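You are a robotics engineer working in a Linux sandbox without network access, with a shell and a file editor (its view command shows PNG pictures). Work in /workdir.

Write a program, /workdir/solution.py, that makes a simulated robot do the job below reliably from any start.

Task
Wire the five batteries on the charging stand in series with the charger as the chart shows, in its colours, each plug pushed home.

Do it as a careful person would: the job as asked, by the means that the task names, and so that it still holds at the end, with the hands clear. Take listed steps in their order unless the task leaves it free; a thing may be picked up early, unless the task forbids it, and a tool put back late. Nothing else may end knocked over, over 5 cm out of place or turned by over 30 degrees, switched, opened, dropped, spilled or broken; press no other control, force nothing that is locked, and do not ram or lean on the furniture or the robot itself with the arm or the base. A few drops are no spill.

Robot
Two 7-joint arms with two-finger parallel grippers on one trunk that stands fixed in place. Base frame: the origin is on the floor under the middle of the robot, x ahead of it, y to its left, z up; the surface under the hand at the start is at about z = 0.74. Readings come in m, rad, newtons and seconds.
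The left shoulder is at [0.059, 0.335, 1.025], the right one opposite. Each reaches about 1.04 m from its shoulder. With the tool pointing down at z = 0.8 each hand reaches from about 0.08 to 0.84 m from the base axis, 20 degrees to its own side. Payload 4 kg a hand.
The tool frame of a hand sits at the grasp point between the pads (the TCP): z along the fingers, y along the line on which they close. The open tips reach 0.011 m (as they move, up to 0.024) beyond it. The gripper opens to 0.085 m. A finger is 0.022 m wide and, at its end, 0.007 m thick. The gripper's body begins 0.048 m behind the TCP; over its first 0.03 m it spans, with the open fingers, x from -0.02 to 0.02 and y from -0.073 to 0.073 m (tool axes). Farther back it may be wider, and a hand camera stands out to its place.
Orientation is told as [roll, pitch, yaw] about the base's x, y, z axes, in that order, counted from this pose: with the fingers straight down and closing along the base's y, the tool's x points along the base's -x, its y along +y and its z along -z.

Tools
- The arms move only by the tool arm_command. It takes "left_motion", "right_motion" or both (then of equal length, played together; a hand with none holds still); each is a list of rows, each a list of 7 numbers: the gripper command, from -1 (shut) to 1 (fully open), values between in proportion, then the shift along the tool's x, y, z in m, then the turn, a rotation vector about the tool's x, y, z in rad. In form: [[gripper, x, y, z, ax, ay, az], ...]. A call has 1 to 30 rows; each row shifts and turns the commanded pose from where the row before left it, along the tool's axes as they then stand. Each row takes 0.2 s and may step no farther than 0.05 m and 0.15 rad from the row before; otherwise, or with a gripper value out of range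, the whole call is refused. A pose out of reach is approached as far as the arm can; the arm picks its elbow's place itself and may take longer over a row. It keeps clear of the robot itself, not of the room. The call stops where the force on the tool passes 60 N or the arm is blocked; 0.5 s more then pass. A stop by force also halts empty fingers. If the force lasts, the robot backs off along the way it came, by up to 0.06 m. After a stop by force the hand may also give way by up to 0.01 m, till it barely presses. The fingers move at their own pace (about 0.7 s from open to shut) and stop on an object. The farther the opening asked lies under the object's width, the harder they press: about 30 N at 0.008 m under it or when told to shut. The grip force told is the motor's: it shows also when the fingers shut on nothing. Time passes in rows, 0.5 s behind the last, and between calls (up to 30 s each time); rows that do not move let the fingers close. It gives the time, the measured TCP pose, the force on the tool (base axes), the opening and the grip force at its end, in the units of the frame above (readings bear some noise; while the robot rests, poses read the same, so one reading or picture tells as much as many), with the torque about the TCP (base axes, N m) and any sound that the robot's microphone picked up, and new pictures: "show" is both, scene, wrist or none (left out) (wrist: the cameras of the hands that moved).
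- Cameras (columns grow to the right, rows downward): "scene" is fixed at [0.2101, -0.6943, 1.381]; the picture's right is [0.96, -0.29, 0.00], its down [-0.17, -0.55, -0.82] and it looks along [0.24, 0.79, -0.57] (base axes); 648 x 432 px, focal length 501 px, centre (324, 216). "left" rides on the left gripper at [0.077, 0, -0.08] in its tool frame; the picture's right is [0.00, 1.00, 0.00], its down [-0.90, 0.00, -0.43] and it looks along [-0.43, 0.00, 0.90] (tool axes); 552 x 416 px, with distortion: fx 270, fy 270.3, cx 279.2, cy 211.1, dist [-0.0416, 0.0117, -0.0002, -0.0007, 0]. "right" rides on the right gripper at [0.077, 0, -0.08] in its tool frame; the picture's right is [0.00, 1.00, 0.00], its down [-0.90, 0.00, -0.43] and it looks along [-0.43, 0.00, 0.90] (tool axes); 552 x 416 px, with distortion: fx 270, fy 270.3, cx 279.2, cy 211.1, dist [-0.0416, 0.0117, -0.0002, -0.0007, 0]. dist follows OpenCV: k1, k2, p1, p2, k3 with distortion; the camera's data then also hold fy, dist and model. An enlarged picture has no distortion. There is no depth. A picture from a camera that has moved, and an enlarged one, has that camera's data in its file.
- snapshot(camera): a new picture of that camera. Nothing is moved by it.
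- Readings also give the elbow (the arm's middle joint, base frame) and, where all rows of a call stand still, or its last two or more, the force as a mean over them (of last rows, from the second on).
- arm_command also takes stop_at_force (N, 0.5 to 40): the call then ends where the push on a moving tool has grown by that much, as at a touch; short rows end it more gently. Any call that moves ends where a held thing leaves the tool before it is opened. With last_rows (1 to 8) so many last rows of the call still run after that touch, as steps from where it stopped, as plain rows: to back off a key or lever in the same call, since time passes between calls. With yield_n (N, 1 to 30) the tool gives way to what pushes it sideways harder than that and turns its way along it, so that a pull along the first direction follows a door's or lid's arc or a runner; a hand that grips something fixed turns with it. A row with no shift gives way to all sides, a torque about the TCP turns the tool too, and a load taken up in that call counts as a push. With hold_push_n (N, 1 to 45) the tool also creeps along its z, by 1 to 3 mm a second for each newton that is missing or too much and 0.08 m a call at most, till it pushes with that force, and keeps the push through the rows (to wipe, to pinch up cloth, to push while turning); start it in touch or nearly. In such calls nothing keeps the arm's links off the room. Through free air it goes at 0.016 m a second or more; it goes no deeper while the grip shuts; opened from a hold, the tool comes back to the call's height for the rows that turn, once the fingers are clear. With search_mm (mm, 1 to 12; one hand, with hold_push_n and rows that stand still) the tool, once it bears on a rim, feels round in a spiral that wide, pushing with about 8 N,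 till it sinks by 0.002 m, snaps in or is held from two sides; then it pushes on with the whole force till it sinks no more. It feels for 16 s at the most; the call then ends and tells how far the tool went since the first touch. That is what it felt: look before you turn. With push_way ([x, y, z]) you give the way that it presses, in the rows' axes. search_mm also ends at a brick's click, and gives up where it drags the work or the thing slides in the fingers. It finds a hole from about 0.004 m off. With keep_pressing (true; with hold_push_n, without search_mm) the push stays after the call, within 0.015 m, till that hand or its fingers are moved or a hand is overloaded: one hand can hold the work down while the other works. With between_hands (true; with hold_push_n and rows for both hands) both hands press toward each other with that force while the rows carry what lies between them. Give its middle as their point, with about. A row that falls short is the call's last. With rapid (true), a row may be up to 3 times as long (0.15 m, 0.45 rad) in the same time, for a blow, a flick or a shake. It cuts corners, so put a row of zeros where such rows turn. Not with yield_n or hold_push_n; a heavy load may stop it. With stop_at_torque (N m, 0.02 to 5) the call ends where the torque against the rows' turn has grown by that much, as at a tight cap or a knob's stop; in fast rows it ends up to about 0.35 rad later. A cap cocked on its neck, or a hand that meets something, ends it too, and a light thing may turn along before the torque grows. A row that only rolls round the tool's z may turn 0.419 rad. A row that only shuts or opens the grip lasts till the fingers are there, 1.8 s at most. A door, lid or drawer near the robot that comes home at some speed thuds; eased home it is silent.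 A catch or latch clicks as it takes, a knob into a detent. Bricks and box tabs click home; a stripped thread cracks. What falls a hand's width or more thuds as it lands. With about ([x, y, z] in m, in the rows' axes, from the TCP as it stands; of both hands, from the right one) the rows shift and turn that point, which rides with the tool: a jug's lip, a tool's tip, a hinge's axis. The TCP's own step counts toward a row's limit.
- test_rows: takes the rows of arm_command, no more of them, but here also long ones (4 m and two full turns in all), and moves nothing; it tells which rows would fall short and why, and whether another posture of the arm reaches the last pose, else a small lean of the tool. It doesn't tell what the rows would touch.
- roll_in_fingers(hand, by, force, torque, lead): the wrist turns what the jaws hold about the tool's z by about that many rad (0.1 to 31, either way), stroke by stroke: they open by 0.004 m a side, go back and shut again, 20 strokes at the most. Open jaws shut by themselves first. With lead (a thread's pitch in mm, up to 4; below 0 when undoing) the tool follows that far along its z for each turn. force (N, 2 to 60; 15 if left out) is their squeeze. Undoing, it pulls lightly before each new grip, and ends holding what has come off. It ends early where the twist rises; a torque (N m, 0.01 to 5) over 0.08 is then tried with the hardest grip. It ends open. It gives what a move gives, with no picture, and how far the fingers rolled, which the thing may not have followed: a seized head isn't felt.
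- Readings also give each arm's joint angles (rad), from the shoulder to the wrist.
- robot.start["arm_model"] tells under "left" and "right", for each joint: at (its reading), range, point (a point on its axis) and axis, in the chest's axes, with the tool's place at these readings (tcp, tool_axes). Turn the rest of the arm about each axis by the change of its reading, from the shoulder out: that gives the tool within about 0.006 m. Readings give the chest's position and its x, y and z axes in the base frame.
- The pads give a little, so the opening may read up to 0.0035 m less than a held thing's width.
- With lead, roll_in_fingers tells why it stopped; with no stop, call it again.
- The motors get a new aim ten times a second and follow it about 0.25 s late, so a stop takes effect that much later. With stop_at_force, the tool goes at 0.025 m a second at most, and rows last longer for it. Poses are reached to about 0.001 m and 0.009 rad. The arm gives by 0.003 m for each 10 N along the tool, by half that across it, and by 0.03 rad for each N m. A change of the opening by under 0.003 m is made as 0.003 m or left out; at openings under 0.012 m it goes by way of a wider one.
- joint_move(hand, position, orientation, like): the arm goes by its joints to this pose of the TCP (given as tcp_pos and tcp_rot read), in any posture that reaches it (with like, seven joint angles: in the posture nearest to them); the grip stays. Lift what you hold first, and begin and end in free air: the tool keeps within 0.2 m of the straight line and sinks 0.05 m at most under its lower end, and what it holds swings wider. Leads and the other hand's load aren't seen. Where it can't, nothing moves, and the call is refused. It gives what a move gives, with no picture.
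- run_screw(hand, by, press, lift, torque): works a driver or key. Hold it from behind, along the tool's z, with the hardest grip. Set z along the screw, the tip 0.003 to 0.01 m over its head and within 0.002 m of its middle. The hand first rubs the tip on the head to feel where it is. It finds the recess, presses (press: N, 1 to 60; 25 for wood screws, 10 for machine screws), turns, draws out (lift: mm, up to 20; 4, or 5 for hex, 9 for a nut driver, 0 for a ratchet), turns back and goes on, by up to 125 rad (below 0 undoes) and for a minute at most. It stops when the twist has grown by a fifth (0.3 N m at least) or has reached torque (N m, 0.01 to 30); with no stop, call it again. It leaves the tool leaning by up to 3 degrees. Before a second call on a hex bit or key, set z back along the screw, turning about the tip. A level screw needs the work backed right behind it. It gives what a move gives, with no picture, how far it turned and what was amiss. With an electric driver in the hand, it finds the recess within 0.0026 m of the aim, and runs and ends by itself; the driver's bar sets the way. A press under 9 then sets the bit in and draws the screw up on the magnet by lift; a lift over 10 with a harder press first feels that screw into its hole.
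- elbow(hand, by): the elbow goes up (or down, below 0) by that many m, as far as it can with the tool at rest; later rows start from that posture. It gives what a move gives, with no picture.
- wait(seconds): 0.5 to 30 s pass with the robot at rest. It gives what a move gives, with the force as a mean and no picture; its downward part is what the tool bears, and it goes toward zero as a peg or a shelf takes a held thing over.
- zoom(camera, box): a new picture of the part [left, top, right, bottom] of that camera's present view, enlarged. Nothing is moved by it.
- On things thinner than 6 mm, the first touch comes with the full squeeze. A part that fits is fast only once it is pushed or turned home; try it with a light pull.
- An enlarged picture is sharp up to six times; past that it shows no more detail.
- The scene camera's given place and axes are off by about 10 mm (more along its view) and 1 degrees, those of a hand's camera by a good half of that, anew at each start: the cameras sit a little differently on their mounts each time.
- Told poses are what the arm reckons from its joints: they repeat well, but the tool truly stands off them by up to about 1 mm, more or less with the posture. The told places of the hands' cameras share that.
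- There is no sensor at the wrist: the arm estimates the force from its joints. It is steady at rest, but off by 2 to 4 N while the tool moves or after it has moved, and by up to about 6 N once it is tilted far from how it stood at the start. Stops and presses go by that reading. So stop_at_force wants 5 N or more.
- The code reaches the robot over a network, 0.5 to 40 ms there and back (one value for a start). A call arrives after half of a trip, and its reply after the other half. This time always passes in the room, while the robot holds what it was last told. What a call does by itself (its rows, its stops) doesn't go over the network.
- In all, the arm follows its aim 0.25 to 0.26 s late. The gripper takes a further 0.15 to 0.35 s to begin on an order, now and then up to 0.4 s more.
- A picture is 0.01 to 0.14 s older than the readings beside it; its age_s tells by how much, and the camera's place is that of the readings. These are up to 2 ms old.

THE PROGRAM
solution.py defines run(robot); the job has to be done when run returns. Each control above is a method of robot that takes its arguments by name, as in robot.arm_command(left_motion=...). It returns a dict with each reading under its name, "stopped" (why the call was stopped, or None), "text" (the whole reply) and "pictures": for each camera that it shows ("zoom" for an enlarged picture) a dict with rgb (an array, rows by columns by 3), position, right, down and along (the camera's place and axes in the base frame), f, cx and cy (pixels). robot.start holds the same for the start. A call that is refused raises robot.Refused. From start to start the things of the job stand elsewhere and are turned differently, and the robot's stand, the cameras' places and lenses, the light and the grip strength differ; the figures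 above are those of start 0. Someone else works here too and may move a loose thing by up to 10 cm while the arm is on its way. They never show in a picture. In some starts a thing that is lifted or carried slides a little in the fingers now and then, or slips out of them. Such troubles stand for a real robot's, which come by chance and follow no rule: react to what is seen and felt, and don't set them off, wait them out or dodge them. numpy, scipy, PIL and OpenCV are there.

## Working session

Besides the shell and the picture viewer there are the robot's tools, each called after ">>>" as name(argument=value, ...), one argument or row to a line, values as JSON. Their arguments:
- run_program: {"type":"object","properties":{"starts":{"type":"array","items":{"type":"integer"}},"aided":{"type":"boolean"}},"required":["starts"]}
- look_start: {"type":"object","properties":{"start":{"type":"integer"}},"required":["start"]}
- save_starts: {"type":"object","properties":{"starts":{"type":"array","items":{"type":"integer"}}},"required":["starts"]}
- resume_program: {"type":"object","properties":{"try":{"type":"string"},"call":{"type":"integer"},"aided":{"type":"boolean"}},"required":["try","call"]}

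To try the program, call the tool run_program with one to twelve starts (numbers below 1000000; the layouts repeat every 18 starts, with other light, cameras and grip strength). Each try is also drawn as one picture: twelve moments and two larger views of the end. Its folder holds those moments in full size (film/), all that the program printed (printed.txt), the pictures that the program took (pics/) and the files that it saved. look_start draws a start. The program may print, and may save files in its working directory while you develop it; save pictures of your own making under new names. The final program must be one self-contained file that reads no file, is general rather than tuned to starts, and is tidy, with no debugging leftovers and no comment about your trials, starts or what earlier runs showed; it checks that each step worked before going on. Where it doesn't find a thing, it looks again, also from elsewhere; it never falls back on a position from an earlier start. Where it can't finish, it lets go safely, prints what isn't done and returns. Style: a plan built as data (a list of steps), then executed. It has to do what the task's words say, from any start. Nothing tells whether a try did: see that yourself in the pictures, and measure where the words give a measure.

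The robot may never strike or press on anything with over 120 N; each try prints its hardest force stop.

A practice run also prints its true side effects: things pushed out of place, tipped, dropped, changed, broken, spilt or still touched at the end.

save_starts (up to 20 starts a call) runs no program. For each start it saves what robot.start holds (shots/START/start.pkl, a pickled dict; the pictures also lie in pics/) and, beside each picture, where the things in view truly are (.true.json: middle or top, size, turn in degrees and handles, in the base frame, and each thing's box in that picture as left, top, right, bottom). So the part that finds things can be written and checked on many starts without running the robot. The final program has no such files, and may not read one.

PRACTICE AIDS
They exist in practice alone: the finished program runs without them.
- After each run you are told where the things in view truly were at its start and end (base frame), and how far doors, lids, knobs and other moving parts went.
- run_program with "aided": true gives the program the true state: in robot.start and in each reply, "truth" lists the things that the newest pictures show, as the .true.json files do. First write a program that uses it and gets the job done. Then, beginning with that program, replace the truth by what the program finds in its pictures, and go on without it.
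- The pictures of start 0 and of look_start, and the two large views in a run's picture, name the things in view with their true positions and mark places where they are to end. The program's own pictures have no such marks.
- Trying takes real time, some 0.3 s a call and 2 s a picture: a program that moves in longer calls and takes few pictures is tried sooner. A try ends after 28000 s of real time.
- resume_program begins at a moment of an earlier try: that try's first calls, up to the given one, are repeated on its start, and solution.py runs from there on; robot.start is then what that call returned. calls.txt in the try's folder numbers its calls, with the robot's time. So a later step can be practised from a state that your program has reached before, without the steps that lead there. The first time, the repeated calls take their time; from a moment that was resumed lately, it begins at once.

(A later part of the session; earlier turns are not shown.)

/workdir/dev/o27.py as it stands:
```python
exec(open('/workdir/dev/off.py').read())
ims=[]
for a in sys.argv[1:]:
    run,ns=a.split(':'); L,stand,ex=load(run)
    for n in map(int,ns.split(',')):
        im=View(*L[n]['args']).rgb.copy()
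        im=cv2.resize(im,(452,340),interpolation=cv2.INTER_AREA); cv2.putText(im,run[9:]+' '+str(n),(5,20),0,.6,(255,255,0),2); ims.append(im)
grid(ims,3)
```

>>> run_program(
  starts=[32004,32024,32044,32071,32090,32095,32115,32135,32154,32174,32194,32218],
)

```text
start 32004: the program ran to its end; ended at 811 s after 477 calls; force stops 0; side effects: none; picture: runs/029_start32004/film.png
truly, at the start (base frame, m): red lead middle [0.326, 0.207, 0.743]; red plug middle [0.42, 0.239, 0.747], turned -81.0 degrees; red plug middle [0.424, 0.21, 0.747], turned -77.0 degrees; blue lead middle [0.262, 0.2, 0.745]; blue plug middle [0.344, 0.258, 0.747], turned -66.0 degrees; blue plug middle [0.362, 0.211, 0.747], turned -73.0 degrees; blue lead middle [0.392, 0.082, 0.743]; blue plug middle [0.491, 0.098, 0.747], turned -93.0 degrees; blue plug middle [0.488, 0.056, 0.747], turned -93.0 degrees; blue lead middle [0.319, -0.042, 0.743]; blue plug middle [0.408, 0.003, 0.747], turned -74.0 degrees; blue plug middle [0.419, -0.038, 0.747], turned -78.0 degrees; blue lead middle [0.318, -0.215, 0.743]; blue plug middle [0.418, -0.22, 0.747], turned -105.0 degrees; blue plug middle [0.407, -0.26, 0.747], turned -105.0 degrees; black lead middle [0.29, -0.159, 0.746]
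truly, at the end (base frame, m): red lead middle [0.435, 0.278, 0.787]; red plug middle [0.53, 0.32, 0.802], turned -90.0 degrees; red plug middle [0.53, 0.234, 0.802], turned -90.0 degrees; blue lead middle [0.434, 0.17, 0.788]; blue plug middle [0.53, 0.198, 0.802], turned -90.0 degrees; blue plug middle [0.53, 0.146, 0.802], turned -90.0 degrees; blue lead middle [0.435, 0.065, 0.786]; blue plug middle [0.53, 0.11, 0.802], turned -90.0 degrees; blue plug middle [0.53, 0.022, 0.802], turned -90.0 degrees; blue lead middle [0.435, 0.016, 0.787]; blue plug middle [0.53, 0.058, 0.802], turned -90.0 degrees; blue plug middle [0.53, -0.03, 0.802], turned -90.0 degrees; blue lead middle [0.435, -0.109, 0.787]; blue plug middle [0.53, -0.066, 0.802], turned -90.0 degrees; blue plug middle [0.53, -0.154, 0.802], turned -90.0 degrees; black lead middle [0.457, -0.182, 0.819]
The black plug for minus of the charger: something is in the way of the fingers. Looking again.
All twelve plugs are home, wired as the chart shows.
real 1207

start 32024: the program ran to its end; ended at 904 s after 501 calls; force stops 0; side effects: none; picture: runs/029_start32024/film.png
truly, at the start (base frame, m): red lead middle [0.365, 0.01, 0.743]; red plug middle [0.454, 0.054, 0.747], turned -76.0 degrees; red plug middle [0.464, 0.013, 0.747], turned -76.0 degrees; blue lead middle [0.413, 0.177, 0.743]; blue plug middle [0.509, 0.149, 0.747], turned -119.0 degrees; blue plug middle [0.488, 0.112, 0.747], turned -119.0 degrees; blue lead middle [0.364, -0.08, 0.746]; blue plug middle [0.443, -0.034, 0.749], turned 130.0 degrees; blue plug middle [0.46, -0.059, 0.747], turned 96.0 degrees; blue lead middle [0.424, -0.146, 0.743]; blue plug middle [0.524, -0.149, 0.747], turned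 -101.0 degrees; blue plug middle [0.514, -0.188, 0.747], turned -104.0 degrees; blue lead middle [0.36, -0.404, 0.746]; blue plug middle [0.456, -0.407, 0.747], turned 95.0 degrees; blue plug middle [0.449, -0.435, 0.749], turned 61.0 degrees; black lead middle [0.417, -0.294, 0.743]
truly, at the end (base frame, m): red lead middle [0.485, 0.128, 0.786]; red plug middle [0.58, 0.17, 0.802], turned -90.0 degrees; red plug middle [0.58, 0.084, 0.802], turned -89.0 degrees; blue lead middle [0.484, 0.021, 0.787]; blue plug middle [0.58, 0.048, 0.802], turned -90.0 degrees; blue plug middle [0.58, -0.004, 0.802], turned -90.0 degrees; blue lead middle [0.5, -0.066, 0.78]; blue plug middle [0.58, -0.128, 0.802], turned 89.0 degrees; blue plug middle [0.58, -0.04, 0.802], turned -90.0 degrees; blue lead middle [0.494, -0.133, 0.792]; blue plug middle [0.58, -0.092, 0.802], turned -90.0 degrees; blue plug middle [0.58, -0.18, 0.802], turned -90.0 degrees; blue lead middle [0.496, -0.264, 0.796]; blue plug middle [0.58, -0.304, 0.802], turned -90.0 degrees; blue plug middle [0.58, -0.216, 0.802], turned 90.0 degrees; black lead middle [0.486, -0.33, 0.79]
All twelve plugs are home, wired as the chart shows.
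real 1448

start 32044: the program ran to its end; ended at 804 s after 465 calls; force stops 0; side effects: none; picture: runs/029_start32044/film.png
truly, at the start (base frame, m): red lead middle [0.292, 0.191, 0.743]; red plug middle [0.391, 0.2, 0.747], turned -97.0 degrees; red plug middle [0.386, 0.158, 0.747], turned -97.0 degrees; blue lead middle [0.377, 0.384, 0.743]; blue plug middle [0.476, 0.397, 0.747], turned -95.0 degrees; blue plug middle [0.472, 0.355, 0.747], turned -95.0 degrees; blue lead middle [0.38, 0.14, 0.744]; blue plug middle [0.464, 0.183, 0.747], turned -67.0 degrees; blue plug middle [0.48, 0.145, 0.747], turned -67.0 degrees; blue lead middle [0.386, 0.052, 0.743]; blue plug middle [0.483, 0.077, 0.747], turned -88.0 degrees; blue plug middle [0.484, 0.035, 0.747], turned -88.0 degrees; blue lead middle [0.313, -0.211, 0.745]; blue plug middle [0.413, -0.2, 0.747], turned -95.0 degrees; blue plug middle [0.408, -0.243, 0.747], turned -97.0 degrees; black lead middle [0.37, -0.178, 0.743]
truly, at the end (base frame, m): blue lead middle [0.434, 0.171, 0.786]; blue plug middle [0.53, 0.198, 0.802], turned -91.0 degrees; blue plug middle [0.53, 0.146, 0.802], turned -90.0 degrees; blue lead middle [0.437, 0.074, 0.784]; blue plug middle [0.53, 0.11, 0.802], turned -90.0 degrees; blue plug middle [0.53, 0.022, 0.802], turned -90.0 degrees; blue lead middle [0.435, 0.015, 0.787]; blue plug middle [0.53, 0.058, 0.802], turned -90.0 degrees; blue plug middle [0.53, -0.03, 0.802], turned -89.0 degrees; blue lead middle [0.436, -0.11, 0.783]; blue plug middle [0.53, -0.066, 0.802], turned -90.0 degrees; blue plug middle [0.53, -0.154, 0.802], turned -90.0 degrees; black lead middle [0.452, -0.173, 0.795]; black plug middle [0.53, -0.118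, 0.802], turned -90.0 degrees; black plug middle [0.53, -0.24, 0.802], turned -90.0 degrees; small plate group middle [0.44, -0.84, 0.8], turned -90.0 degrees
All twelve plugs are home, wired as the chart shows.
real 1110

start 32071: the program ran to its end; ended at 874 s after 492 calls; force stops 0; side effects: none; picture: runs/029_start32071/film.png
truly, at the start (base frame, m): red lead middle [0.469, 0.147, 0.743]; red plug middle [0.568, 0.16, 0.747], turned -94.0 degrees; red plug middle [0.565, 0.119, 0.747], turned -94.0 degrees; blue lead middle [0.397, 0.225, 0.743]; blue plug middle [0.495, 0.243, 0.747], turned -92.0 degrees; blue plug middle [0.494, 0.201, 0.747], turned -92.0 degrees; blue lead middle [0.471, -0.012, 0.745]; blue plug middle [0.555, 0.049, 0.747], turned -65.0 degrees; blue plug middle [0.564, 0.008, 0.747], turned -63.0 degrees; blue lead middle [0.455, -0.065, 0.745]; blue plug middle [0.552, -0.049, 0.747], turned -91.0 degrees; blue plug middle [0.553, -0.079, 0.747], turned -88.0 degrees; blue lead middle [0.458, -0.318, 0.743]; blue plug middle [0.558, -0.311, 0.747], turned -98.0 degrees; blue plug middle [0.552, -0.353, 0.747], turned -98.0 degrees; black lead middle [0.433, -0.176, 0.743]
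truly, at the end (base frame, m): red lead middle [0.548, 0.224, 0.782]; red plug middle [0.63, 0.27, 0.802], turned -90.0 degrees; blue lead middle [0.537, 0.121, 0.779]; blue plug middle [0.63, 0.148, 0.802], turned -90.0 degrees; blue plug middle [0.63, 0.096, 0.802], turned -90.0 degrees; blue lead middle [0.536, 0.014, 0.785]; blue plug middle [0.63, 0.06, 0.802], turned -90.0 degrees; blue plug middle [0.63, -0.028, 0.802], turned -90.0 degrees; blue lead middle [0.535, -0.035, 0.788]; blue plug middle [0.63, 0.008, 0.802], turned -90.0 degrees; blue plug middle [0.63, -0.08, 0.802], turned -90.0 degrees; blue lead middle [0.535, -0.16, 0.786]; blue plug middle [0.63, -0.116, 0.802], turned -90.0 degrees; blue plug middle [0.63, -0.204, 0.802], turned -90.0 degrees; black lead middle [0.537, -0.228, 0.787]; black plug middle [0.63, -0.168, 0.802], turned -90.0 degrees
All twelve plugs are home, wired as the chart shows.
real 1364

start 32090: the program ran to its end; ended at 1212 s after 911 calls; force stops 0; side effects: none; picture: runs/029_start32090/film.png
truly, at the start (base frame, m): red lead middle [0.485, 0.185, 0.743]; red plug middle [0.574, 0.229, 0.747], turned -76.0 degrees; red plug middle [0.584, 0.189, 0.747], turned -76.0 degrees; blue lead middle [0.42, 0.352, 0.743]; blue plug middle [0.52, 0.357, 0.747], turned -99.0 degrees; blue plug middle [0.513, 0.316, 0.747], turned -99.0 degrees; blue lead middle [0.446, 0.042, 0.747]; blue plug middle [0.52, 0.113, 0.747], turned -55.0 degrees; blue plug middle [0.542, 0.066, 0.748], turned -64.0 degrees; blue lead middle [0.439, 0.033, 0.743]; blue plug middle [0.539, 0.02, 0.747], turned -109.0 degrees; blue plug middle [0.522, -0.022, 0.747], turned -111.0 degrees; blue lead middle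 [0.433, -0.237, 0.743]; blue plug middle [0.532, -0.221, 0.747], turned -93.0 degrees; blue plug middle [0.53, -0.263, 0.747], turned -93.0 degrees; black lead middle [0.405, -0.143, 0.743]
truly, at the end (base frame, m): red lead middle [0.535, 0.278, 0.787]; red plug middle [0.63, 0.32, 0.802], turned -90.0 degrees; red plug middle [0.63, 0.234, 0.802], turned -91.0 degrees; blue lead middle [0.534, 0.17, 0.786]; blue plug middle [0.63, 0.198, 0.802], turned -90.0 degrees; blue plug middle [0.63, 0.146, 0.802], turned -90.0 degrees; blue lead middle [0.535, 0.065, 0.787]; blue plug middle [0.63, 0.11, 0.802], turned -90.0 degrees; blue plug middle [0.63, 0.022, 0.802], turned -90.0 degrees; blue lead middle [0.6, 0.031, 0.811]; blue plug middle [0.626, 0.058, 0.802], turned -90.0 degrees; blue plug middle [0.63, -0.03, 0.802], turned -91.0 degrees; blue lead middle [0.536, -0.11, 0.783]; blue plug middle [0.63, -0.066, 0.802], turned -90.0 degrees; blue plug middle [0.63, -0.154, 0.802], turned -90.0 degrees; black lead middle [0.551, -0.173, 0.793]
Not done: no blue plug is home in minus of battery 3.
real 1906

start 32095: the program ran to its end; ended at 745 s after 449 calls; force stops 0; side effects: none; picture: runs/029_start32095/film.png
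truly, at the start (base frame, m): red lead middle [0.421, 0.141, 0.743]; red plug middle [0.516, 0.113, 0.747], turned -118.0 degrees; red plug middle [0.497, 0.076, 0.747], turned -118.0 degrees; blue lead middle [0.397, 0.264, 0.743]; blue plug middle [0.497, 0.26, 0.747], turned -104.0 degrees; blue plug middle [0.486, 0.22, 0.747], turned -104.0 degrees; blue lead middle [0.414, 0.052, 0.743]; blue plug middle [0.508, 0.019, 0.747], turned -122.0 degrees; blue plug middle [0.486, -0.017, 0.747], turned -122.0 degrees; blue lead middle [0.41, -0.072, 0.743]; blue plug middle [0.504, -0.107, 0.747], turned -123.0 degrees; blue plug middle [0.481, -0.142, 0.747], turned -123.0 degrees; blue lead middle [0.442, -0.358, 0.743]; blue plug middle [0.515, -0.29, 0.747], turned -59.0 degrees; blue plug middle [0.536, -0.326, 0.747], turned -59.0 degrees; black lead middle [0.344, -0.216, 0.743]
truly, at the end (base frame, m): red lead middle [0.485, 0.178, 0.786]; red plug middle [0.58, 0.22, 0.802], turned -90.0 degrees; red plug middle [0.58, 0.134, 0.802], turned -90.0 degrees; blue lead middle [0.484, 0.07, 0.788]; blue plug middle [0.58, 0.098, 0.802], turned -90.0 degrees; blue plug middle [0.58, 0.046, 0.802], turned -90.0 degrees; blue lead middle [0.486, -0.036, 0.785]; blue plug middle [0.58, 0.01, 0.802], turned -90.0 degrees; blue plug middle [0.58, -0.078, 0.802], turned -90.0 degrees; blue lead middle [0.485, -0.085, 0.788]; blue plug middle [0.58, -0.042, 0.802], turned -90.0 degrees; blue plug middle [0.58, -0.13, 0.802], turned -90.0 degrees; blue lead middle [0.486, -0.211, 0.784]; blue plug middle [0.58, -0.166, 0.802], turned -90.0 degrees; blue plug middle [0.58, -0.254, 0.802], turned -90.0 degrees; black lead middle [0.502, -0.271, 0.792]
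All twelve plugs are home, wired as the chart shows.
real 1007

start 32115: the program ran to its end; ended at 686 s after 423 calls; force stops 0; side effects: none; picture: runs/029_start32115/film.png
truly, at the start (base frame, m): red lead middle [0.416, 0.242, 0.743]; red plug middle [0.515, 0.246, 0.747], turned -99.0 degrees; red plug middle [0.508, 0.205, 0.747], turned -99.0 degrees; blue lead middle [0.328, 0.262, 0.744]; blue plug middle [0.428, 0.286, 0.747], turned -86.0 degrees; blue plug middle [0.423, 0.247, 0.747], turned -85.0 degrees; blue lead middle [0.408, 0.057, 0.743]; blue plug middle [0.501, 0.091, 0.747], turned -82.0 degrees; blue plug middle [0.507, 0.05, 0.747], turned -82.0 degrees; blue lead middle [0.433, -0.03, 0.743]; blue plug middle [0.531, -0.009, 0.747], turned -90.0 degrees; blue plug middle [0.531, -0.051, 0.747], turned -90.0 degrees; blue lead middle [0.417, -0.234, 0.743]; blue plug middle [0.504, -0.184, 0.747], turned -73.0 degrees; blue plug middle [0.516, -0.225, 0.747], turned -73.0 degrees; black lead middle [0.356, -0.118, 0.743]
truly, at the end (base frame, m): red lead middle [0.485, 0.278, 0.787]; red plug middle [0.58, 0.32, 0.802], turned -90.0 degrees; red plug middle [0.58, 0.234, 0.802], turned -91.0 degrees; blue lead middle [0.484, 0.17, 0.786]; blue plug middle [0.58, 0.198, 0.802], turned -91.0 degrees; blue plug middle [0.58, 0.146, 0.802], turned -89.0 degrees; blue lead middle [0.486, 0.064, 0.785]; blue plug middle [0.58, 0.11, 0.802], turned -90.0 degrees; blue plug middle [0.58, 0.022, 0.802], turned -90.0 degrees; blue lead middle [0.485, 0.015, 0.787]; blue plug middle [0.58, 0.058, 0.802], turned -90.0 degrees; blue plug middle [0.58, -0.03, 0.802], turned -90.0 degrees; blue lead middle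 [0.485, -0.11, 0.786]; blue plug middle [0.58, -0.066, 0.802], turned -90.0 degrees; blue plug middle [0.58, -0.154, 0.802], turned -90.0 degrees; black lead middle [0.487, -0.178, 0.787]
All twelve plugs are home, wired as the chart shows.
real 957

start 32135: the program ran to its end; ended at 741 s after 451 calls; force stops 0; side effects: none; picture: runs/029_start32135/film.png
truly, at the start (base frame, m): red lead middle [0.467, -0.011, 0.743]; red plug middle [0.55, 0.044, 0.747], turned -69.0 degrees; red plug middle [0.566, 0.005, 0.747], turned -69.0 degrees; blue lead middle [0.402, 0.113, 0.743]; blue plug middle [0.498, 0.141, 0.747], turned -86.0 degrees; blue plug middle [0.501, 0.1, 0.747], turned -86.0 degrees; blue lead middle [0.475, -0.076, 0.743]; blue plug middle [0.569, -0.043, 0.747], turned -83.0 degrees; blue plug middle [0.574, -0.085, 0.747], turned -83.0 degrees; blue lead middle [0.467, -0.147, 0.743]; blue plug middle [0.567, -0.152, 0.747], turned -105.0 degrees; blue plug middle [0.556, -0.192, 0.747], turned -105.0 degrees; blue lead middle [0.47, -0.477, 0.743]; blue plug middle [0.543, -0.409, 0.747], turned -60.0 degrees; blue plug middle [0.564, -0.446, 0.747], turned -60.0 degrees; black lead middle [0.442, -0.252, 0.743]
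truly, at the end (base frame, m): red lead middle [0.535, 0.128, 0.786]; red plug middle [0.63, 0.17, 0.802], turned -90.0 degrees; red plug middle [0.63, 0.084, 0.802], turned -89.0 degrees; blue lead middle [0.534, 0.02, 0.786]; blue plug middle [0.63, 0.048, 0.802], turned -91.0 degrees; blue plug middle [0.63, -0.004, 0.802], turned -90.0 degrees; blue lead middle [0.537, -0.085, 0.78]; blue plug middle [0.63, -0.04, 0.802], turned -91.0 degrees; blue plug middle [0.63, -0.128, 0.802], turned -90.0 degrees; blue lead middle [0.535, -0.135, 0.786]; blue plug middle [0.63, -0.092, 0.802], turned -90.0 degrees; blue plug middle [0.63, -0.18, 0.802], turned -89.0 degrees; blue lead middle [0.535, -0.259, 0.786]; blue plug middle [0.63, -0.216, 0.802], turned -90.0 degrees; blue plug middle [0.63, -0.304, 0.802], turned -90.0 degrees; black lead middle [0.537, -0.328, 0.788]
All twelve plugs are home, wired as the chart shows.
real 1008

start 32154: the program ran to its end; ended at 665 s after 418 calls; force stops 0; side effects: none; picture: runs/029_start32154/film.png
truly, at the start (base frame, m): red lead middle [0.44, 0.098, 0.743]; red plug middle [0.538, 0.126, 0.747], turned -82.0 degrees; red plug middle [0.535, 0.088, 0.747], turned -83.0 degrees; blue lead middle [0.477, 0.305, 0.743]; blue plug middle [0.577, 0.297, 0.747], turned -107.0 degrees; blue plug middle [0.565, 0.257, 0.747], turned -107.0 degrees; blue lead middle [0.406, -0.004, 0.747]; blue plug middle [0.5, 0.006, 0.747], turned 102.0 degrees; blue plug middle [0.496, -0.039, 0.748], turned 62.0 degrees; blue lead middle [0.435, -0.177, 0.745]; blue plug middle [0.514, -0.118, 0.747], turned -65.0 degrees; blue plug middle [0.531, -0.151, 0.747], turned -66.0 degrees; blue lead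 middle [0.47, -0.296, 0.743]; blue plug middle [0.569, -0.278, 0.747], turned -92.0 degrees; blue plug middle [0.567, -0.32, 0.747], turned -92.0 degrees; black lead middle [0.454, -0.222, 0.743]
truly, at the end (base frame, m): red lead middle [0.535, 0.178, 0.786]; red plug middle [0.63, 0.22, 0.802], turned -90.0 degrees; red plug middle [0.63, 0.134, 0.802], turned -90.0 degrees; blue lead middle [0.534, 0.071, 0.788]; blue plug middle [0.63, 0.098, 0.802], turned -90.0 degrees; blue plug middle [0.63, 0.046, 0.802], turned -90.0 degrees; blue lead middle [0.536, -0.035, 0.79]; blue plug middle [0.63, -0.078, 0.802], turned 90.0 degrees; blue plug middle [0.63, 0.01, 0.802], turned 90.0 degrees; blue lead middle [0.534, -0.085, 0.79]; blue plug middle [0.63, -0.042, 0.802], turned -90.0 degrees; blue plug middle [0.63, -0.13, 0.802], turned -90.0 degrees; blue lead middle [0.535, -0.209, 0.786]; blue plug middle [0.63, -0.166, 0.802], turned -90.0 degrees; blue plug middle [0.63, -0.254, 0.802], turned -90.0 degrees; black lead middle [0.537, -0.278, 0.787]
All twelve plugs are home, wired as the chart shows.
real 949

start 32174: the program ran to its end; ended at 817 s after 482 calls; force stops 0; side effects: none; picture: runs/029_start32174/film.png
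truly, at the start (base frame, m): red lead middle [0.503, 0.197, 0.743]; red plug middle [0.602, 0.197, 0.747], turned -102.0 degrees; red plug middle [0.593, 0.156, 0.747], turned -102.0 degrees; blue lead middle [0.537, 0.345, 0.743]; blue plug middle [0.636, 0.33, 0.747], turned -111.0 degrees; blue plug middle [0.621, 0.291, 0.747], turned -111.0 degrees; blue lead middle [0.527, 0.094, 0.743]; blue plug middle [0.619, 0.054, 0.747], turned -126.0 degrees; blue plug middle [0.594, 0.02, 0.747], turned -126.0 degrees; blue lead middle [0.517, -0.127, 0.743]; blue plug middle [0.602, -0.073, 0.747], turned -70.0 degrees; blue plug middle [0.616, -0.113, 0.747], turned -70.0 degrees; blue lead middle [0.54, -0.369, 0.743]; blue plug middle [0.635, -0.335, 0.747], turned -83.0 degrees; blue plug middle [0.64, -0.377, 0.747], turned -83.0 degrees; black lead middle [0.538, -0.187, 0.743]
truly, at the end (base frame, m): blue lead middle [0.584, 0.121, 0.787]; blue plug middle [0.68, 0.148, 0.802], turned -90.0 degrees; blue plug middle [0.68, 0.096, 0.802], turned -90.0 degrees; blue lead middle [0.585, 0.014, 0.786]; blue plug middle [0.68, 0.06, 0.802], turned -90.0 degrees; blue plug middle [0.68, -0.028, 0.802], turned -90.0 degrees; blue lead middle [0.585, -0.035, 0.788]; blue plug middle [0.68, 0.008, 0.802], turned -90.0 degrees; blue plug middle [0.68, -0.08, 0.802], turned -90.0 degrees; blue lead middle [0.585, -0.159, 0.786]; blue plug middle [0.68, -0.116, 0.802], turned -90.0 degrees; blue plug middle [0.68, -0.204, 0.802], turned -90.0 degrees; black lead middle [0.587, -0.228, 0.787]; black plug middle [0.68, -0.168, 0.802], turned -90.0 degrees; black plug middle [0.68, -0.29, 0.802], turned -89.0 degrees
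The blue plug for plus of battery 2: the plug is no longer where it was seen. Looking again.
The blue plug for plus of battery 2: the plug is no longer where it was seen. Looking again.
The red plug for plus of battery 1: the plug is no longer where it was seen. Looking again.
All twelve plugs are home, wired as the chart shows.
real 1119

start 32194: the program ran to its end; ended at 711 s after 436 calls; force stops 0; side effects: none; picture: runs/029_start32194/film.png
truly, at the start (base frame, m): red lead middle [0.491, 0.087, 0.743]; red plug middle [0.59, 0.098, 0.747], turned -96.0 degrees; red plug middle [0.586, 0.056, 0.747], turned -96.0 degrees; blue lead middle [0.426, 0.206, 0.743]; blue plug middle [0.52, 0.239, 0.747], turned -83.0 degrees; blue plug middle [0.526, 0.198, 0.747], turned -83.0 degrees; blue lead middle [0.438, -0.037, 0.743]; blue plug middle [0.536, -0.017, 0.747], turned -91.0 degrees; blue plug middle [0.535, -0.059, 0.747], turned -91.0 degrees; blue lead middle [0.482, -0.145, 0.743]; blue plug middle [0.573, -0.118, 0.747], turned -76.0 degrees; blue plug middle [0.583, -0.159, 0.747], turned -76.0 degrees; blue lead middle [0.444, -0.268, 0.743]; blue plug middle [0.542, -0.288, 0.747], turned -114.0 degrees; blue plug middle [0.525, -0.326, 0.747], turned -114.0 degrees; black lead middle [0.38, -0.179, 0.743]
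truly, at the end (base frame, m): red lead middle [0.548, 0.174, 0.782]; red plug middle [0.63, 0.22, 0.802], turned -90.0 degrees; red plug middle [0.63, 0.134, 0.802], turned -90.0 degrees; blue lead middle [0.534, 0.071, 0.787]; blue plug middle [0.63, 0.098, 0.802], turned -90.0 degrees; blue plug middle [0.63, 0.046, 0.802], turned -90.0 degrees; blue lead middle [0.535, -0.033, 0.786]; blue plug middle [0.63, 0.01, 0.802], turned -90.0 degrees; blue plug middle [0.63, -0.078, 0.802], turned -90.0 degrees; blue lead middle [0.536, -0.075, 0.789]; blue plug middle [0.63, -0.042, 0.802], turned -90.0 degrees; blue plug middle [0.63, -0.13, 0.802], turned -91.0 degrees; blue lead middle [0.536, -0.21, 0.782]; blue plug middle [0.63, -0.166, 0.802], turned -90.0 degrees; blue plug middle [0.63, -0.254, 0.802], turned -90.0 degrees; black lead middle [0.551, -0.273, 0.794]
All twelve plugs are home, wired as the chart shows.
real 998

start 32218: the program ran to its end; ended at 684 s after 414 calls; force stops 0; side effects: none; picture: runs/029_start32218/film.png
truly, at the start (base frame, m): red lead middle [0.465, 0.144, 0.743]; red plug middle [0.566, 0.141, 0.747], turned -110.0 degrees; red plug middle [0.552, 0.102, 0.747], turned -110.0 degrees; blue lead middle [0.383, 0.253, 0.743]; blue plug middle [0.474, 0.21, 0.747], turned -128.0 degrees; blue plug middle [0.448, 0.177, 0.747], turned -128.0 degrees; blue lead middle [0.453, -0.004, 0.743]; blue plug middle [0.549, 0.022, 0.747], turned -87.0 degrees; blue plug middle [0.552, -0.02, 0.747], turned -87.0 degrees; blue lead middle [0.442, -0.134, 0.743]; blue plug middle [0.533, -0.092, 0.747], turned -78.0 degrees; blue plug middle [0.542, -0.133, 0.747], turned -78.0 degrees; blue lead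 middle [0.451, -0.355, 0.743]; blue plug middle [0.535, -0.301, 0.747], turned -70.0 degrees; blue plug middle [0.549, -0.34, 0.747], turned -70.0 degrees; black lead middle [0.409, -0.225, 0.743]
truly, at the end (base frame, m): red lead middle [0.536, 0.171, 0.785]; red plug middle [0.63, 0.22, 0.802], turned -90.0 degrees; red plug middle [0.63, 0.134, 0.802], turned -91.0 degrees; blue lead middle [0.534, 0.07, 0.788]; blue plug middle [0.63, 0.098, 0.802], turned -90.0 degrees; blue plug middle [0.63, 0.046, 0.802], turned -90.0 degrees; blue lead middle [0.535, -0.036, 0.785]; blue plug middle [0.63, 0.01, 0.802], turned -90.0 degrees; blue plug middle [0.63, -0.078, 0.802], turned -90.0 degrees; blue lead middle [0.535, -0.084, 0.788]; blue plug middle [0.63, -0.042, 0.802], turned -90.0 degrees; blue plug middle [0.63, -0.13, 0.802], turned -90.0 degrees; blue lead middle [0.535, -0.209, 0.786]; blue plug middle [0.63, -0.166, 0.802], turned -90.0 degrees; blue plug middle [0.63, -0.254, 0.802], turned -90.0 degrees; black lead middle [0.537, -0.277, 0.788]
All twelve plugs are home, wired as the chart shows.
real 971
```

```bash
cd /workdir; grep -n "MOVE\|TUG\|PRINT\|inserted\|SEARCH\|PRESSED\|LAID\| gap 5\|ODD" runs/029_start32090/log.txt | cut -c1-175 | head -70; python3 dev/o41.py 029 | head -12
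```

```text
5:[  73s c43 v20] MOVE 1.9s blu(0.529,0.118,0.747 y34 p0 s0.89) -> 4 left cov None tilt 0.30 back 0.017 w 0.024 sh 0.0000 rev 0 dir 1 cost -0.02 
7:[  88s c47 v22] MOVE 2.0s blu(0.552,0.071,0.747 y25 p-4 s0.91) -> 6 left cov None tilt 0.23 back 0.017 w 0.024 sh 0.0000 rev 0 dir 1 cost 0.01 
15:[ 130s c65 v23] inserted snap True
17:[ 136s c71 v26] MOVE 0.4s blu(0.539,0.141,0.747 y61 p0 s0.89) -> 4 left cov None tilt 0.30 back 0.017 w 0.024 sh 0.0000 rev 0 dir 1 cost -0.02 
25:[ 171s c89 v27] inserted snap True
27:[ 177s c95 v30] MOVE 2.6s blu(0.532,-0.026,0.747 y-21 p0 s0.91) -> 7 left cov None tilt 0.30 back 0.017 w 0.024 sh 0.0000 rev 0 dir 1 cost 0.03 
35:[ 212s c113 v31] inserted snap True
37:[ 217s c119 v34] TUG 2.3s blu(0.609,0.051,0.747 y24 p0 s0.80) -> 5 left cov 0.025 pinch [0.5262 0.0085 0.7651] pull [-0.0919 -0.0919  0.    ] yaw 0.52 cost 3.19
40:[ 253s c133 v37] TUG 3.0s blu(0.559,0.036,0.747 y20 p0 s0.81) -> 5 left cov 0.0 pinch [0.5007 0.0146 0.7651] pull [-0.0919 -0.0919  0.    ] yaw 0.36 cost 2.35
43:[ 290s c147 v40] MOVE 3.4s blu(0.545,-0.024,0.747 y-62 p0 s0.81) -> 5 right cov 0.075 tilt 0.30 back 0.017 w 0.024 sh 0.0000 rev 0 dir 1 cost 3.26 
85:[ 356s c200 v41] inserted snap False
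86:[ 363s c203 v43] gap 5 blue 4.1
87:[ 365s c206 v45] gap 5 blue 0.0
96:[ 383s c219 v45] PRESSED 5 2
97:[ 389s c222 v47] gap 5 blue 4.2
98:[ 391s c225 v49] gap 5 blue 0.0
137:[ 431s c268 v49] PRESSED 5 32
138:[ 437s c271 v51] gap 5 blue 4.4
139:[ 439s c274 v53] gap 5 blue 0.0
141:[ 450s c281 v56] MOVE 0.7s blu(0.523,0.314,0.747 y-8 p0 s0.90) -> 3 left cov None tilt 0.30 back 0.017 w 0.024 sh 0.0000 rev 0 dir 1 cost -0.03 
148:[ 486s c299 v57] inserted snap True
150:[ 492s c305 v60] MOVE 0.3s blu(0.524,0.308,0.747 y69 p0 s0.87) -> 2 left cov None tilt 0.30 back 0.017 w 0.024 sh 0.0000 rev 0 dir 1 cost -0.05 
157:[ 524s c322 v61] inserted snap True
159:[ 534s c329 v64] MOVE 0.6s blu(0.540,-0.221,0.747 y-2 p0 s0.88) -> 8 right cov None tilt 0.30 back 0.017 w 0.024 sh 0.0000 rev 0 dir 1 cost -0.03 
166:[ 568s c347 v65] inserted snap True
168:[ 574s c353 v68] MOVE 0.3s blu(0.532,-0.238,0.747 y-56 p-5 s0.85) -> 10 right cov None tilt 0.20 back 0.017 w 0.024 sh 0.0000 rev 0 dir 1 cost -0.06 
176:[ 605s c371 v69] inserted snap True
178:[ 611s c377 v72] MOVE 1.8s bla(0.513,-0.153,0.747 y5 p0 s0.86) -> 11 right cov 0.0 tilt 0.30 back 0.017 w 0.021 sh -0.0015 rev 0 dir 1 cost 0.39 DRAW [-0.0249 -0.0023]
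185:[ 645s c395 v73] inserted snap True
187:[ 650s c401 v76] TUG 1.2s bla(0.504,-0.103,0.747 y77 p0 s0.77) -> 9 right cov 0.0 pinch [ 0.4882 -0.1741  0.7651] pull [-0.0707 -0.0707  0.    ] yaw 1.80 cost 1.91
190:[ 684s c415 v79] MOVE 0.4s bla(0.390,-0.180,0.747 y124 p0 s0.92) -> 9 right cov None tilt 0.30 back 0.017 w 0.024 sh 0.0000 rev 0 dir 1 cost -0.05 
198:[ 725s c435 v80] inserted snap True
200:[ 735s c442 v83] MOVE 1.3s red(0.583,0.232,0.747 y14 p0 s0.89) -> 0 left cov None tilt 0.30 back 0.017 w 0.024 sh 0.0000 rev 0 dir 1 cost 0.03 
207:[ 767s c459 v84] inserted snap True
209:[ 772s c465 v87] MOVE 0.2s red(0.588,0.196,0.747 y-42 p0 s0.77) -> 1 left cov 0.0 tilt 0.30 back 0.017 w 0.021 sh -0.0015 rev 1 dir 1 cost 0.93 DRAW [-0.0093  0.0389]
216:[ 806s c483 v88] inserted snap True
227:[ 829s c516 v110] gap 5 blue 0.0
228:[ 831s c519 v112] gap 5 blue 4.7
237:[ 849s c532 v112] PRESSED 5 2
238:[ 855s c535 v114] gap 5 blue 0.0
239:[ 857s c538 v116] gap 5 blue 4.7
278:[ 898s c581 v116] PRESSED 5 32
279:[ 904s c584 v118] gap 5 blue 0.0
280:[ 907s c587 v120] gap 5 blue 5.1
305:[ 968s c663 v170] gap 5 blue 4.3
306:[ 970s c666 v172] gap 5 blue 0.5
317:[ 990s c681 v172] PRESSED 5 2
318:[ 996s c684 v174] gap 5 blue 4.7
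319:[ 998s c687 v176] gap 5 blue 0.5
359:[1038s c731 v176] PRESSED 5 32
360:[1044s c734 v178] gap 5 blue 4.5
361:[1046s c737 v180] gap 5 blue 0.5
382:[1098s c801 v222] gap 5 blue 0.0
383:[1100s c804 v224] gap 5 blue 5.1
393:[1119s c818 v224] PRESSED 5 2
394:[1125s c821 v226] gap 5 blue 0.0
395:[1127s c824 v228] gap 5 blue 5.2
434:[1167s c867 v228] PRESSED 5 32
435:[1173s c870 v230] gap 5 blue 0.0
436:[1175s c873 v232] gap 5 blue 5.0
449:[1212s c911 v256] PRINT Not done: no blue plug is home in minus of battery 3.
143 129 mean [ 0.1   0.    0.21  0.03  0.07  0.02  0.6   0.12  5.64 -0.09  5.44  0.3   0.18 -0.  ] 
sd [0.38 0.   1.   0.86 0.56 0.12 0.49 0.33 1.01 0.36 3.48 0.04 0.38 0.01]
-1 -0.5 11 dz -0.76 sd 0.30 search 0.00 n 5.6
-0.5 0 32 dz -0.33 sd 0.36 search 0.03 n 5.9
0 0.5 63 dz 0.18 sd 0.39 search 0.02 n 5.6
0.5 1 23 dz 0.73 sd 0.29 search 0.00 n 5.4
pitched 14 0.1943068629090074 0.711939155372153 0.0
left 0 52 e 0.13 dy 0.29 sd 0.62 dz 0.11 sd 0.50 search 0.00
left 1 77 e 0.08 dy -0.14 sd 0.95 dz 0.04 sd 0.59 search 0.03
rev 0 113 e 0.12 dy 0.05 sd 0.86 dz 0.10 sd 0.55 search 0.02
rev 1 16 e -0.06 dy -0.14 sd 0.85 dz -0.14 sd 0.59 search 0.00
black 0 106 e 0.11 dy -0.04 sd 0.88 dz 0.07 sd 0.58 search 0.02
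```

```bash
cd /workdir; grep -n -B3 -A3 "no longer" runs/029_start32174/log.txt | cut -c1-330
```

```text
47-[ 251s c136 v33] inserted snap True
48-[ 261s c143 v36] scene5 5.5s red(0.612,0.193,0.748 y-12 p0 s0.89)-red(0.603,0.152,0.748 y-12 p0 s0.88) m108 | blu(0.646,0.325,0.748 y-20 p0 s0.85)-blu(0.631,0.285,0.748 y-20 p0 s0.85) m63 LONE []
49-[ 261s c143 v36] MOVE 0.5s blu(0.631,0.285,0.748 y-20 p0 s0.85) -> 3 left cov None tilt 0.30 back 0.017 w 0.024 sh 0.0000 rev 1 dir 1 cost 0.32 
50:[ 272s c145 v37] PRINT The blue plug for plus of battery 2: the plug is no longer where it was seen. Looking again.
51-[ 281s c151 v40] scene6 5.1s red(0.612,0.193,0.748 y-11 p0 s0.89)-red(0.603,0.152,0.748 y-12 p0 s0.88) m108 | blu(0.646,0.325,0.748 y-20 p0 s0.85)-blu(0.631,0.285,0.748 y-20 p0 s0.84) m63 LONE []
52-[ 281s c151 v40] MOVE 0.5s blu(0.631,0.285,0.748 y-20 p0 s0.84) -> 3 left cov None tilt 0.42 back 0.021 w 0.024 sh 0.0000 rev 1 dir 1 cost 0.56 
53:[ 292s c153 v41] PRINT The blue plug for plus of battery 2: the plug is no longer where it was seen. Looking again.
54-[ 302s c159 v44] scene7 6.5s red(0.612,0.193,0.748 y-12 p0 s0.89)-red(0.603,0.152,0.748 y-12 p0 s0.89) m108 | blu(0.630,0.285,0.748 y-20 p0 s0.85)-blu(0.645,0.325,0.748 y-19 p0 s0.85) m63 LONE []
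55-[ 302s c159 v44] TUG 1.5s blu(0.630,0.285,0.748 y-20 p0 s0.85) -> 3 left cov None pinch [0.5626 0.3101 0.7656] pull [-0.0283 -0.0283  0.    ] yaw 2.85 cost 0.76
56-[ 319s c163 v44]   mv l err [-0.3 -0.2 -0. ] F [ 0.   1.4 -0.7] op 0.004 gf 27.7   
--
137-[ 658s c361 v75] inserted snap True
138-[ 664s c367 v78] scene16 3.3s @0-red(0.605,0.146,0.748 y-55 p0 s0.81) m102 LONE ['blu(0.681,0.051,0.749 y-171 p-18 s0.43)']
139-[ 664s c367 v78] MOVE 0.3s red(0.605,0.146,0.748 y-55 p0 s0.81) -> 1 left cov 0.0 tilt 0.29 back 0.017 w 0.024 sh 0.0000 rev 1 dir 1 cost 0.76 DRAW [-0.0225  0.0331]
140:[ 672s c369 v79] PRINT The red plug for plus of battery 1: the plug is no longer where it was seen. Looking again.
141-[ 680s c375 v82] scene17 3.3s @0-red(0.605,0.146,0.748 y-56 p0 s0.79) m102 LONE []
142-[ 680s c375 v82] TUG 0.8s red(0.605,0.146,0.748 y-56 p0 s0.79) -> 1 left cov 0.0 pinch [0.5758 0.1903 0.7656] pull [-0.0924  0.0383  0.    ] yaw 2.11 cost 1.13
143-[ 692s c379 v82]   mv l err [ 0.1  0.5 -0.1] F [-0.7  0.9  0.1] op 0.0036 gf 27.9   
```

```bash
cd /workdir; python3 dev/o27.py 029_start32090:37,38,39,40,41,42,43,44; sed -n 43,52p runs/029_start32090/log.txt | cut -c1-160; sed -n 42p runs/029_start32090/log.txt | cut -c1-600
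```

```text
[ 290s c147 v40] MOVE 3.4s blu(0.545,-0.024,0.747 y-62 p0 s0.81) -> 5 right cov 0.075 tilt 0.30 back 0.017 w 0.024 sh 0.0000 rev 0 dir 1 cost 3.26 
[ 308s c150 v41] again [-1.5 -0.5  0. ] -0.01 0.78
[ 312s c153 v41]   mv r err [-0.1  0.3 -0.1] F [-0.1 -0.2  1.8] op 0.014 gf 34.9   
[ 326s c160 v41]   mv r err [-4.4 -0.   0.3] F [-9.6 -2.2  4.1] op 0.014 gf 34.4   
[ 327s c161 v41]   mv r err [-7.6  1.7 -1.3] F [-13.6   0.8   3.3] op 0.014 gf 34.7   
[ 328s c162 v41]   mv r err [-10.7   2.   -2.4] F [-19.   -1.8   2.9] op 0.014 gf 35.0   
[ 328s c163 v41]   mv r err [-12.7   3.4  -3.4] F [-21.3  -0.6   1.9] op 0.014 gf 35.2   
[ 329s c164 v41]   mv r err [-13.    4.4  -3.9] F [-20.5   1.3   1.6] op 0.014 gf 35.1   
[ 330s c165 v41]   mv r err [-14.4   4.6  -4.3] F [-21.9   0.8   0.6] op 0.014 gf 34.2   
[ 331s c166 v41]   mv r err [-15.1   4.8  -4.7] F [-22.   -0.1   1.2] op 0.014 gf 35.0   
[ 290s c147 v40] scene7 7.8s red(0.584,0.232,0.747 y14 p0 s0.91)-red(0.594,0.191,0.747 y14 p0 s0.91) m106 | @7-blu(0.545,-0.024,0.747 y-62 p0 s0.81) m57 | blu(0.541,-0.221,0.747 y-5 p-3 s0.92)-blu(0.539,-0.263,0.747 y-5 p-3 s0.91) m59 | bla(0.510,-0.111,0.747 y4 p0 s0.90)-bla(0.514,-0.152,0.747 y4 p0 s0.86) m105 LONE ['blu(0.523,0.314,0.747 y-9 p0 s0.86)']
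```

View /workdir/pics/m.png

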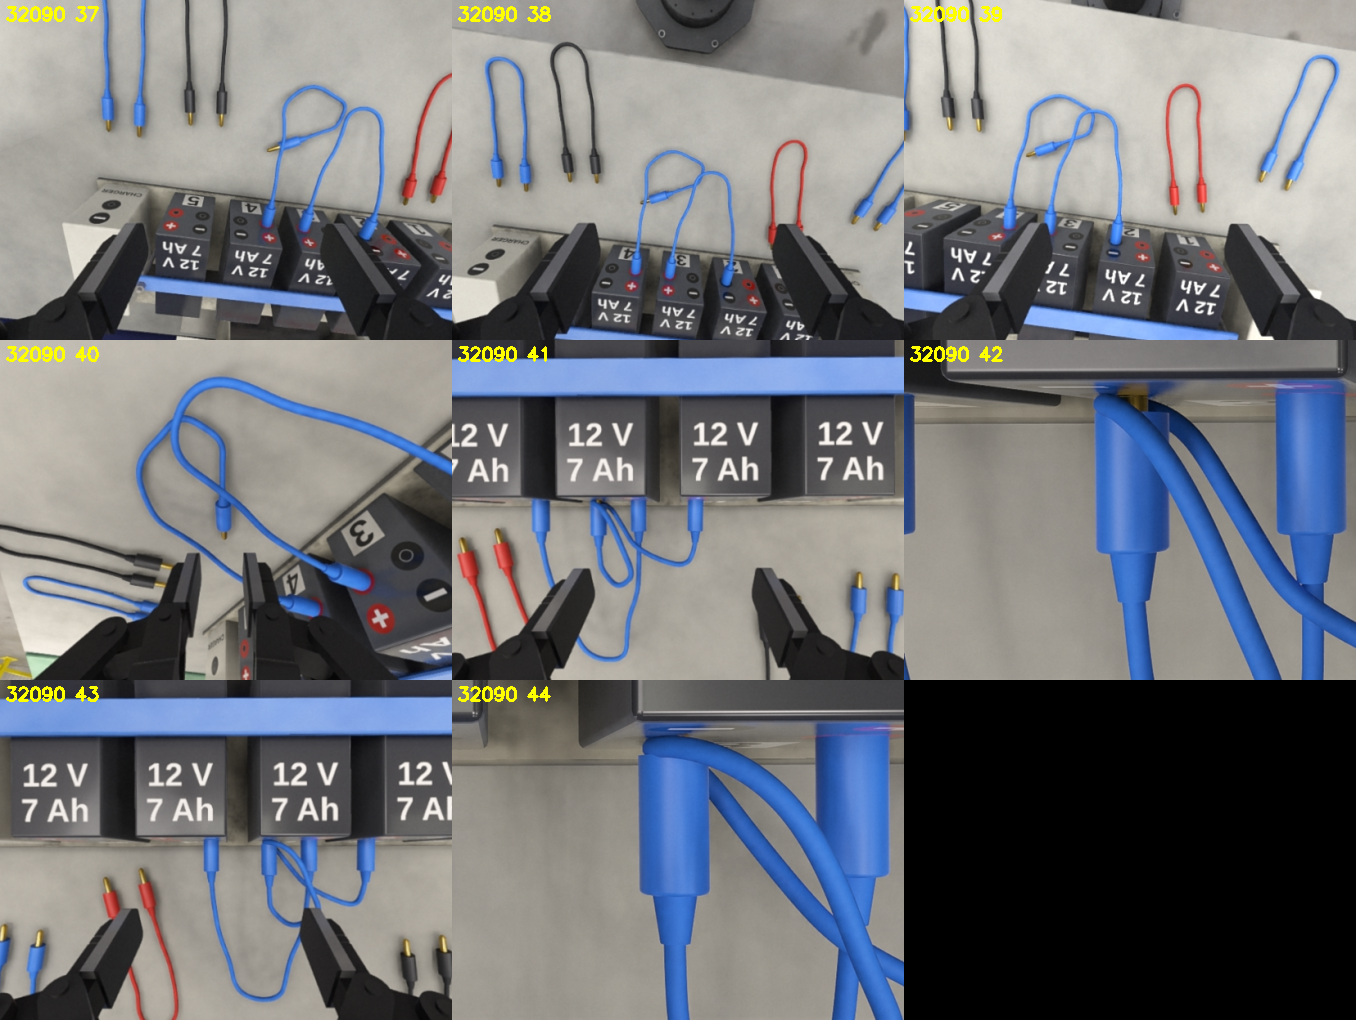

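```bash
cd /workdir; nproc; cat dev/o13.py; cat dev/o27.py; python3 dev/o27.py 029_start32174:36,40,78 028_start31136:37,38,40 026_start21006:99,101
```

```text
2
# replay choices: o13.py RUN [scene indices]
exec(open('/workdir/dev/off.py').read())
import re
run=sys.argv[1]; L,stand,ex=load(run); log=open(f'/workdir/runs/{run}/log.txt').read().split('\n')
plan=build_plan(stand)
for si in (map(int,sys.argv[2:]) if len(sys.argv)>2 else range(1,len(ex['scenes']))):
    i=[i for i,l in enumerate(log) if f' scene{si} ' in l][0]; old=log[i+1]
    m=re.search(r'\((-?[\d.]+),(-?[\d.]+).*-> (\d+)',old)
    if not m: continue
    step=[s for s in plan if int(m[3]) in s.sockets][0]; step.near=float(m[2])-stand.middle[1]
    sc=scene_of(L,stand,ex,si)
    job=Job.__new__(Job); job.stand=stand; job.seated=ex['scenes'][si]['seated']; job.mates=ex['scenes'][si]['mates']; job.failures=[]; job.tugs=0; job.random=np.random.default_rng(0); job.hand='left'
    t=time.time(); r=job.choose(step,sc)
    print(run,si,'OLD',re.sub(r' z|tilt.*sh','',old[old.index(']')+2:])[:150])
    if r is None: print('   none'); continue
    p,k,g=r
    print('    NEW %.1fs'%(time.time()-t),p.front[:2],k,g.hand,'cov',sc.covered_to(p),*(('TUG',g.pose[0],g.pull[:2]) if isinstance(g,Tug) else ('MOVE tilt %.2f back %.3f rev %d dir %d'%(g.tilt,g.back,g.reverse,g.direct),g.draw)),'cost %.2f'%g.cost)
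exec(open('/workdir/dev/off.py').read())
ims=[]
for a in sys.argv[1:]:
    run,ns=a.split(':'); L,stand,ex=load(run)
    for n in map(int,ns.split(',')):
        im=View(*L[n]['args']).rgb.copy()
        im=cv2.resize(im,(452,340),interpolation=cv2.INTER_AREA); cv2.putText(im,run[9:]+' '+str(n),(5,20),0,.6,(255,255,0),2); ims.append(im)
grid(ims,3)
```

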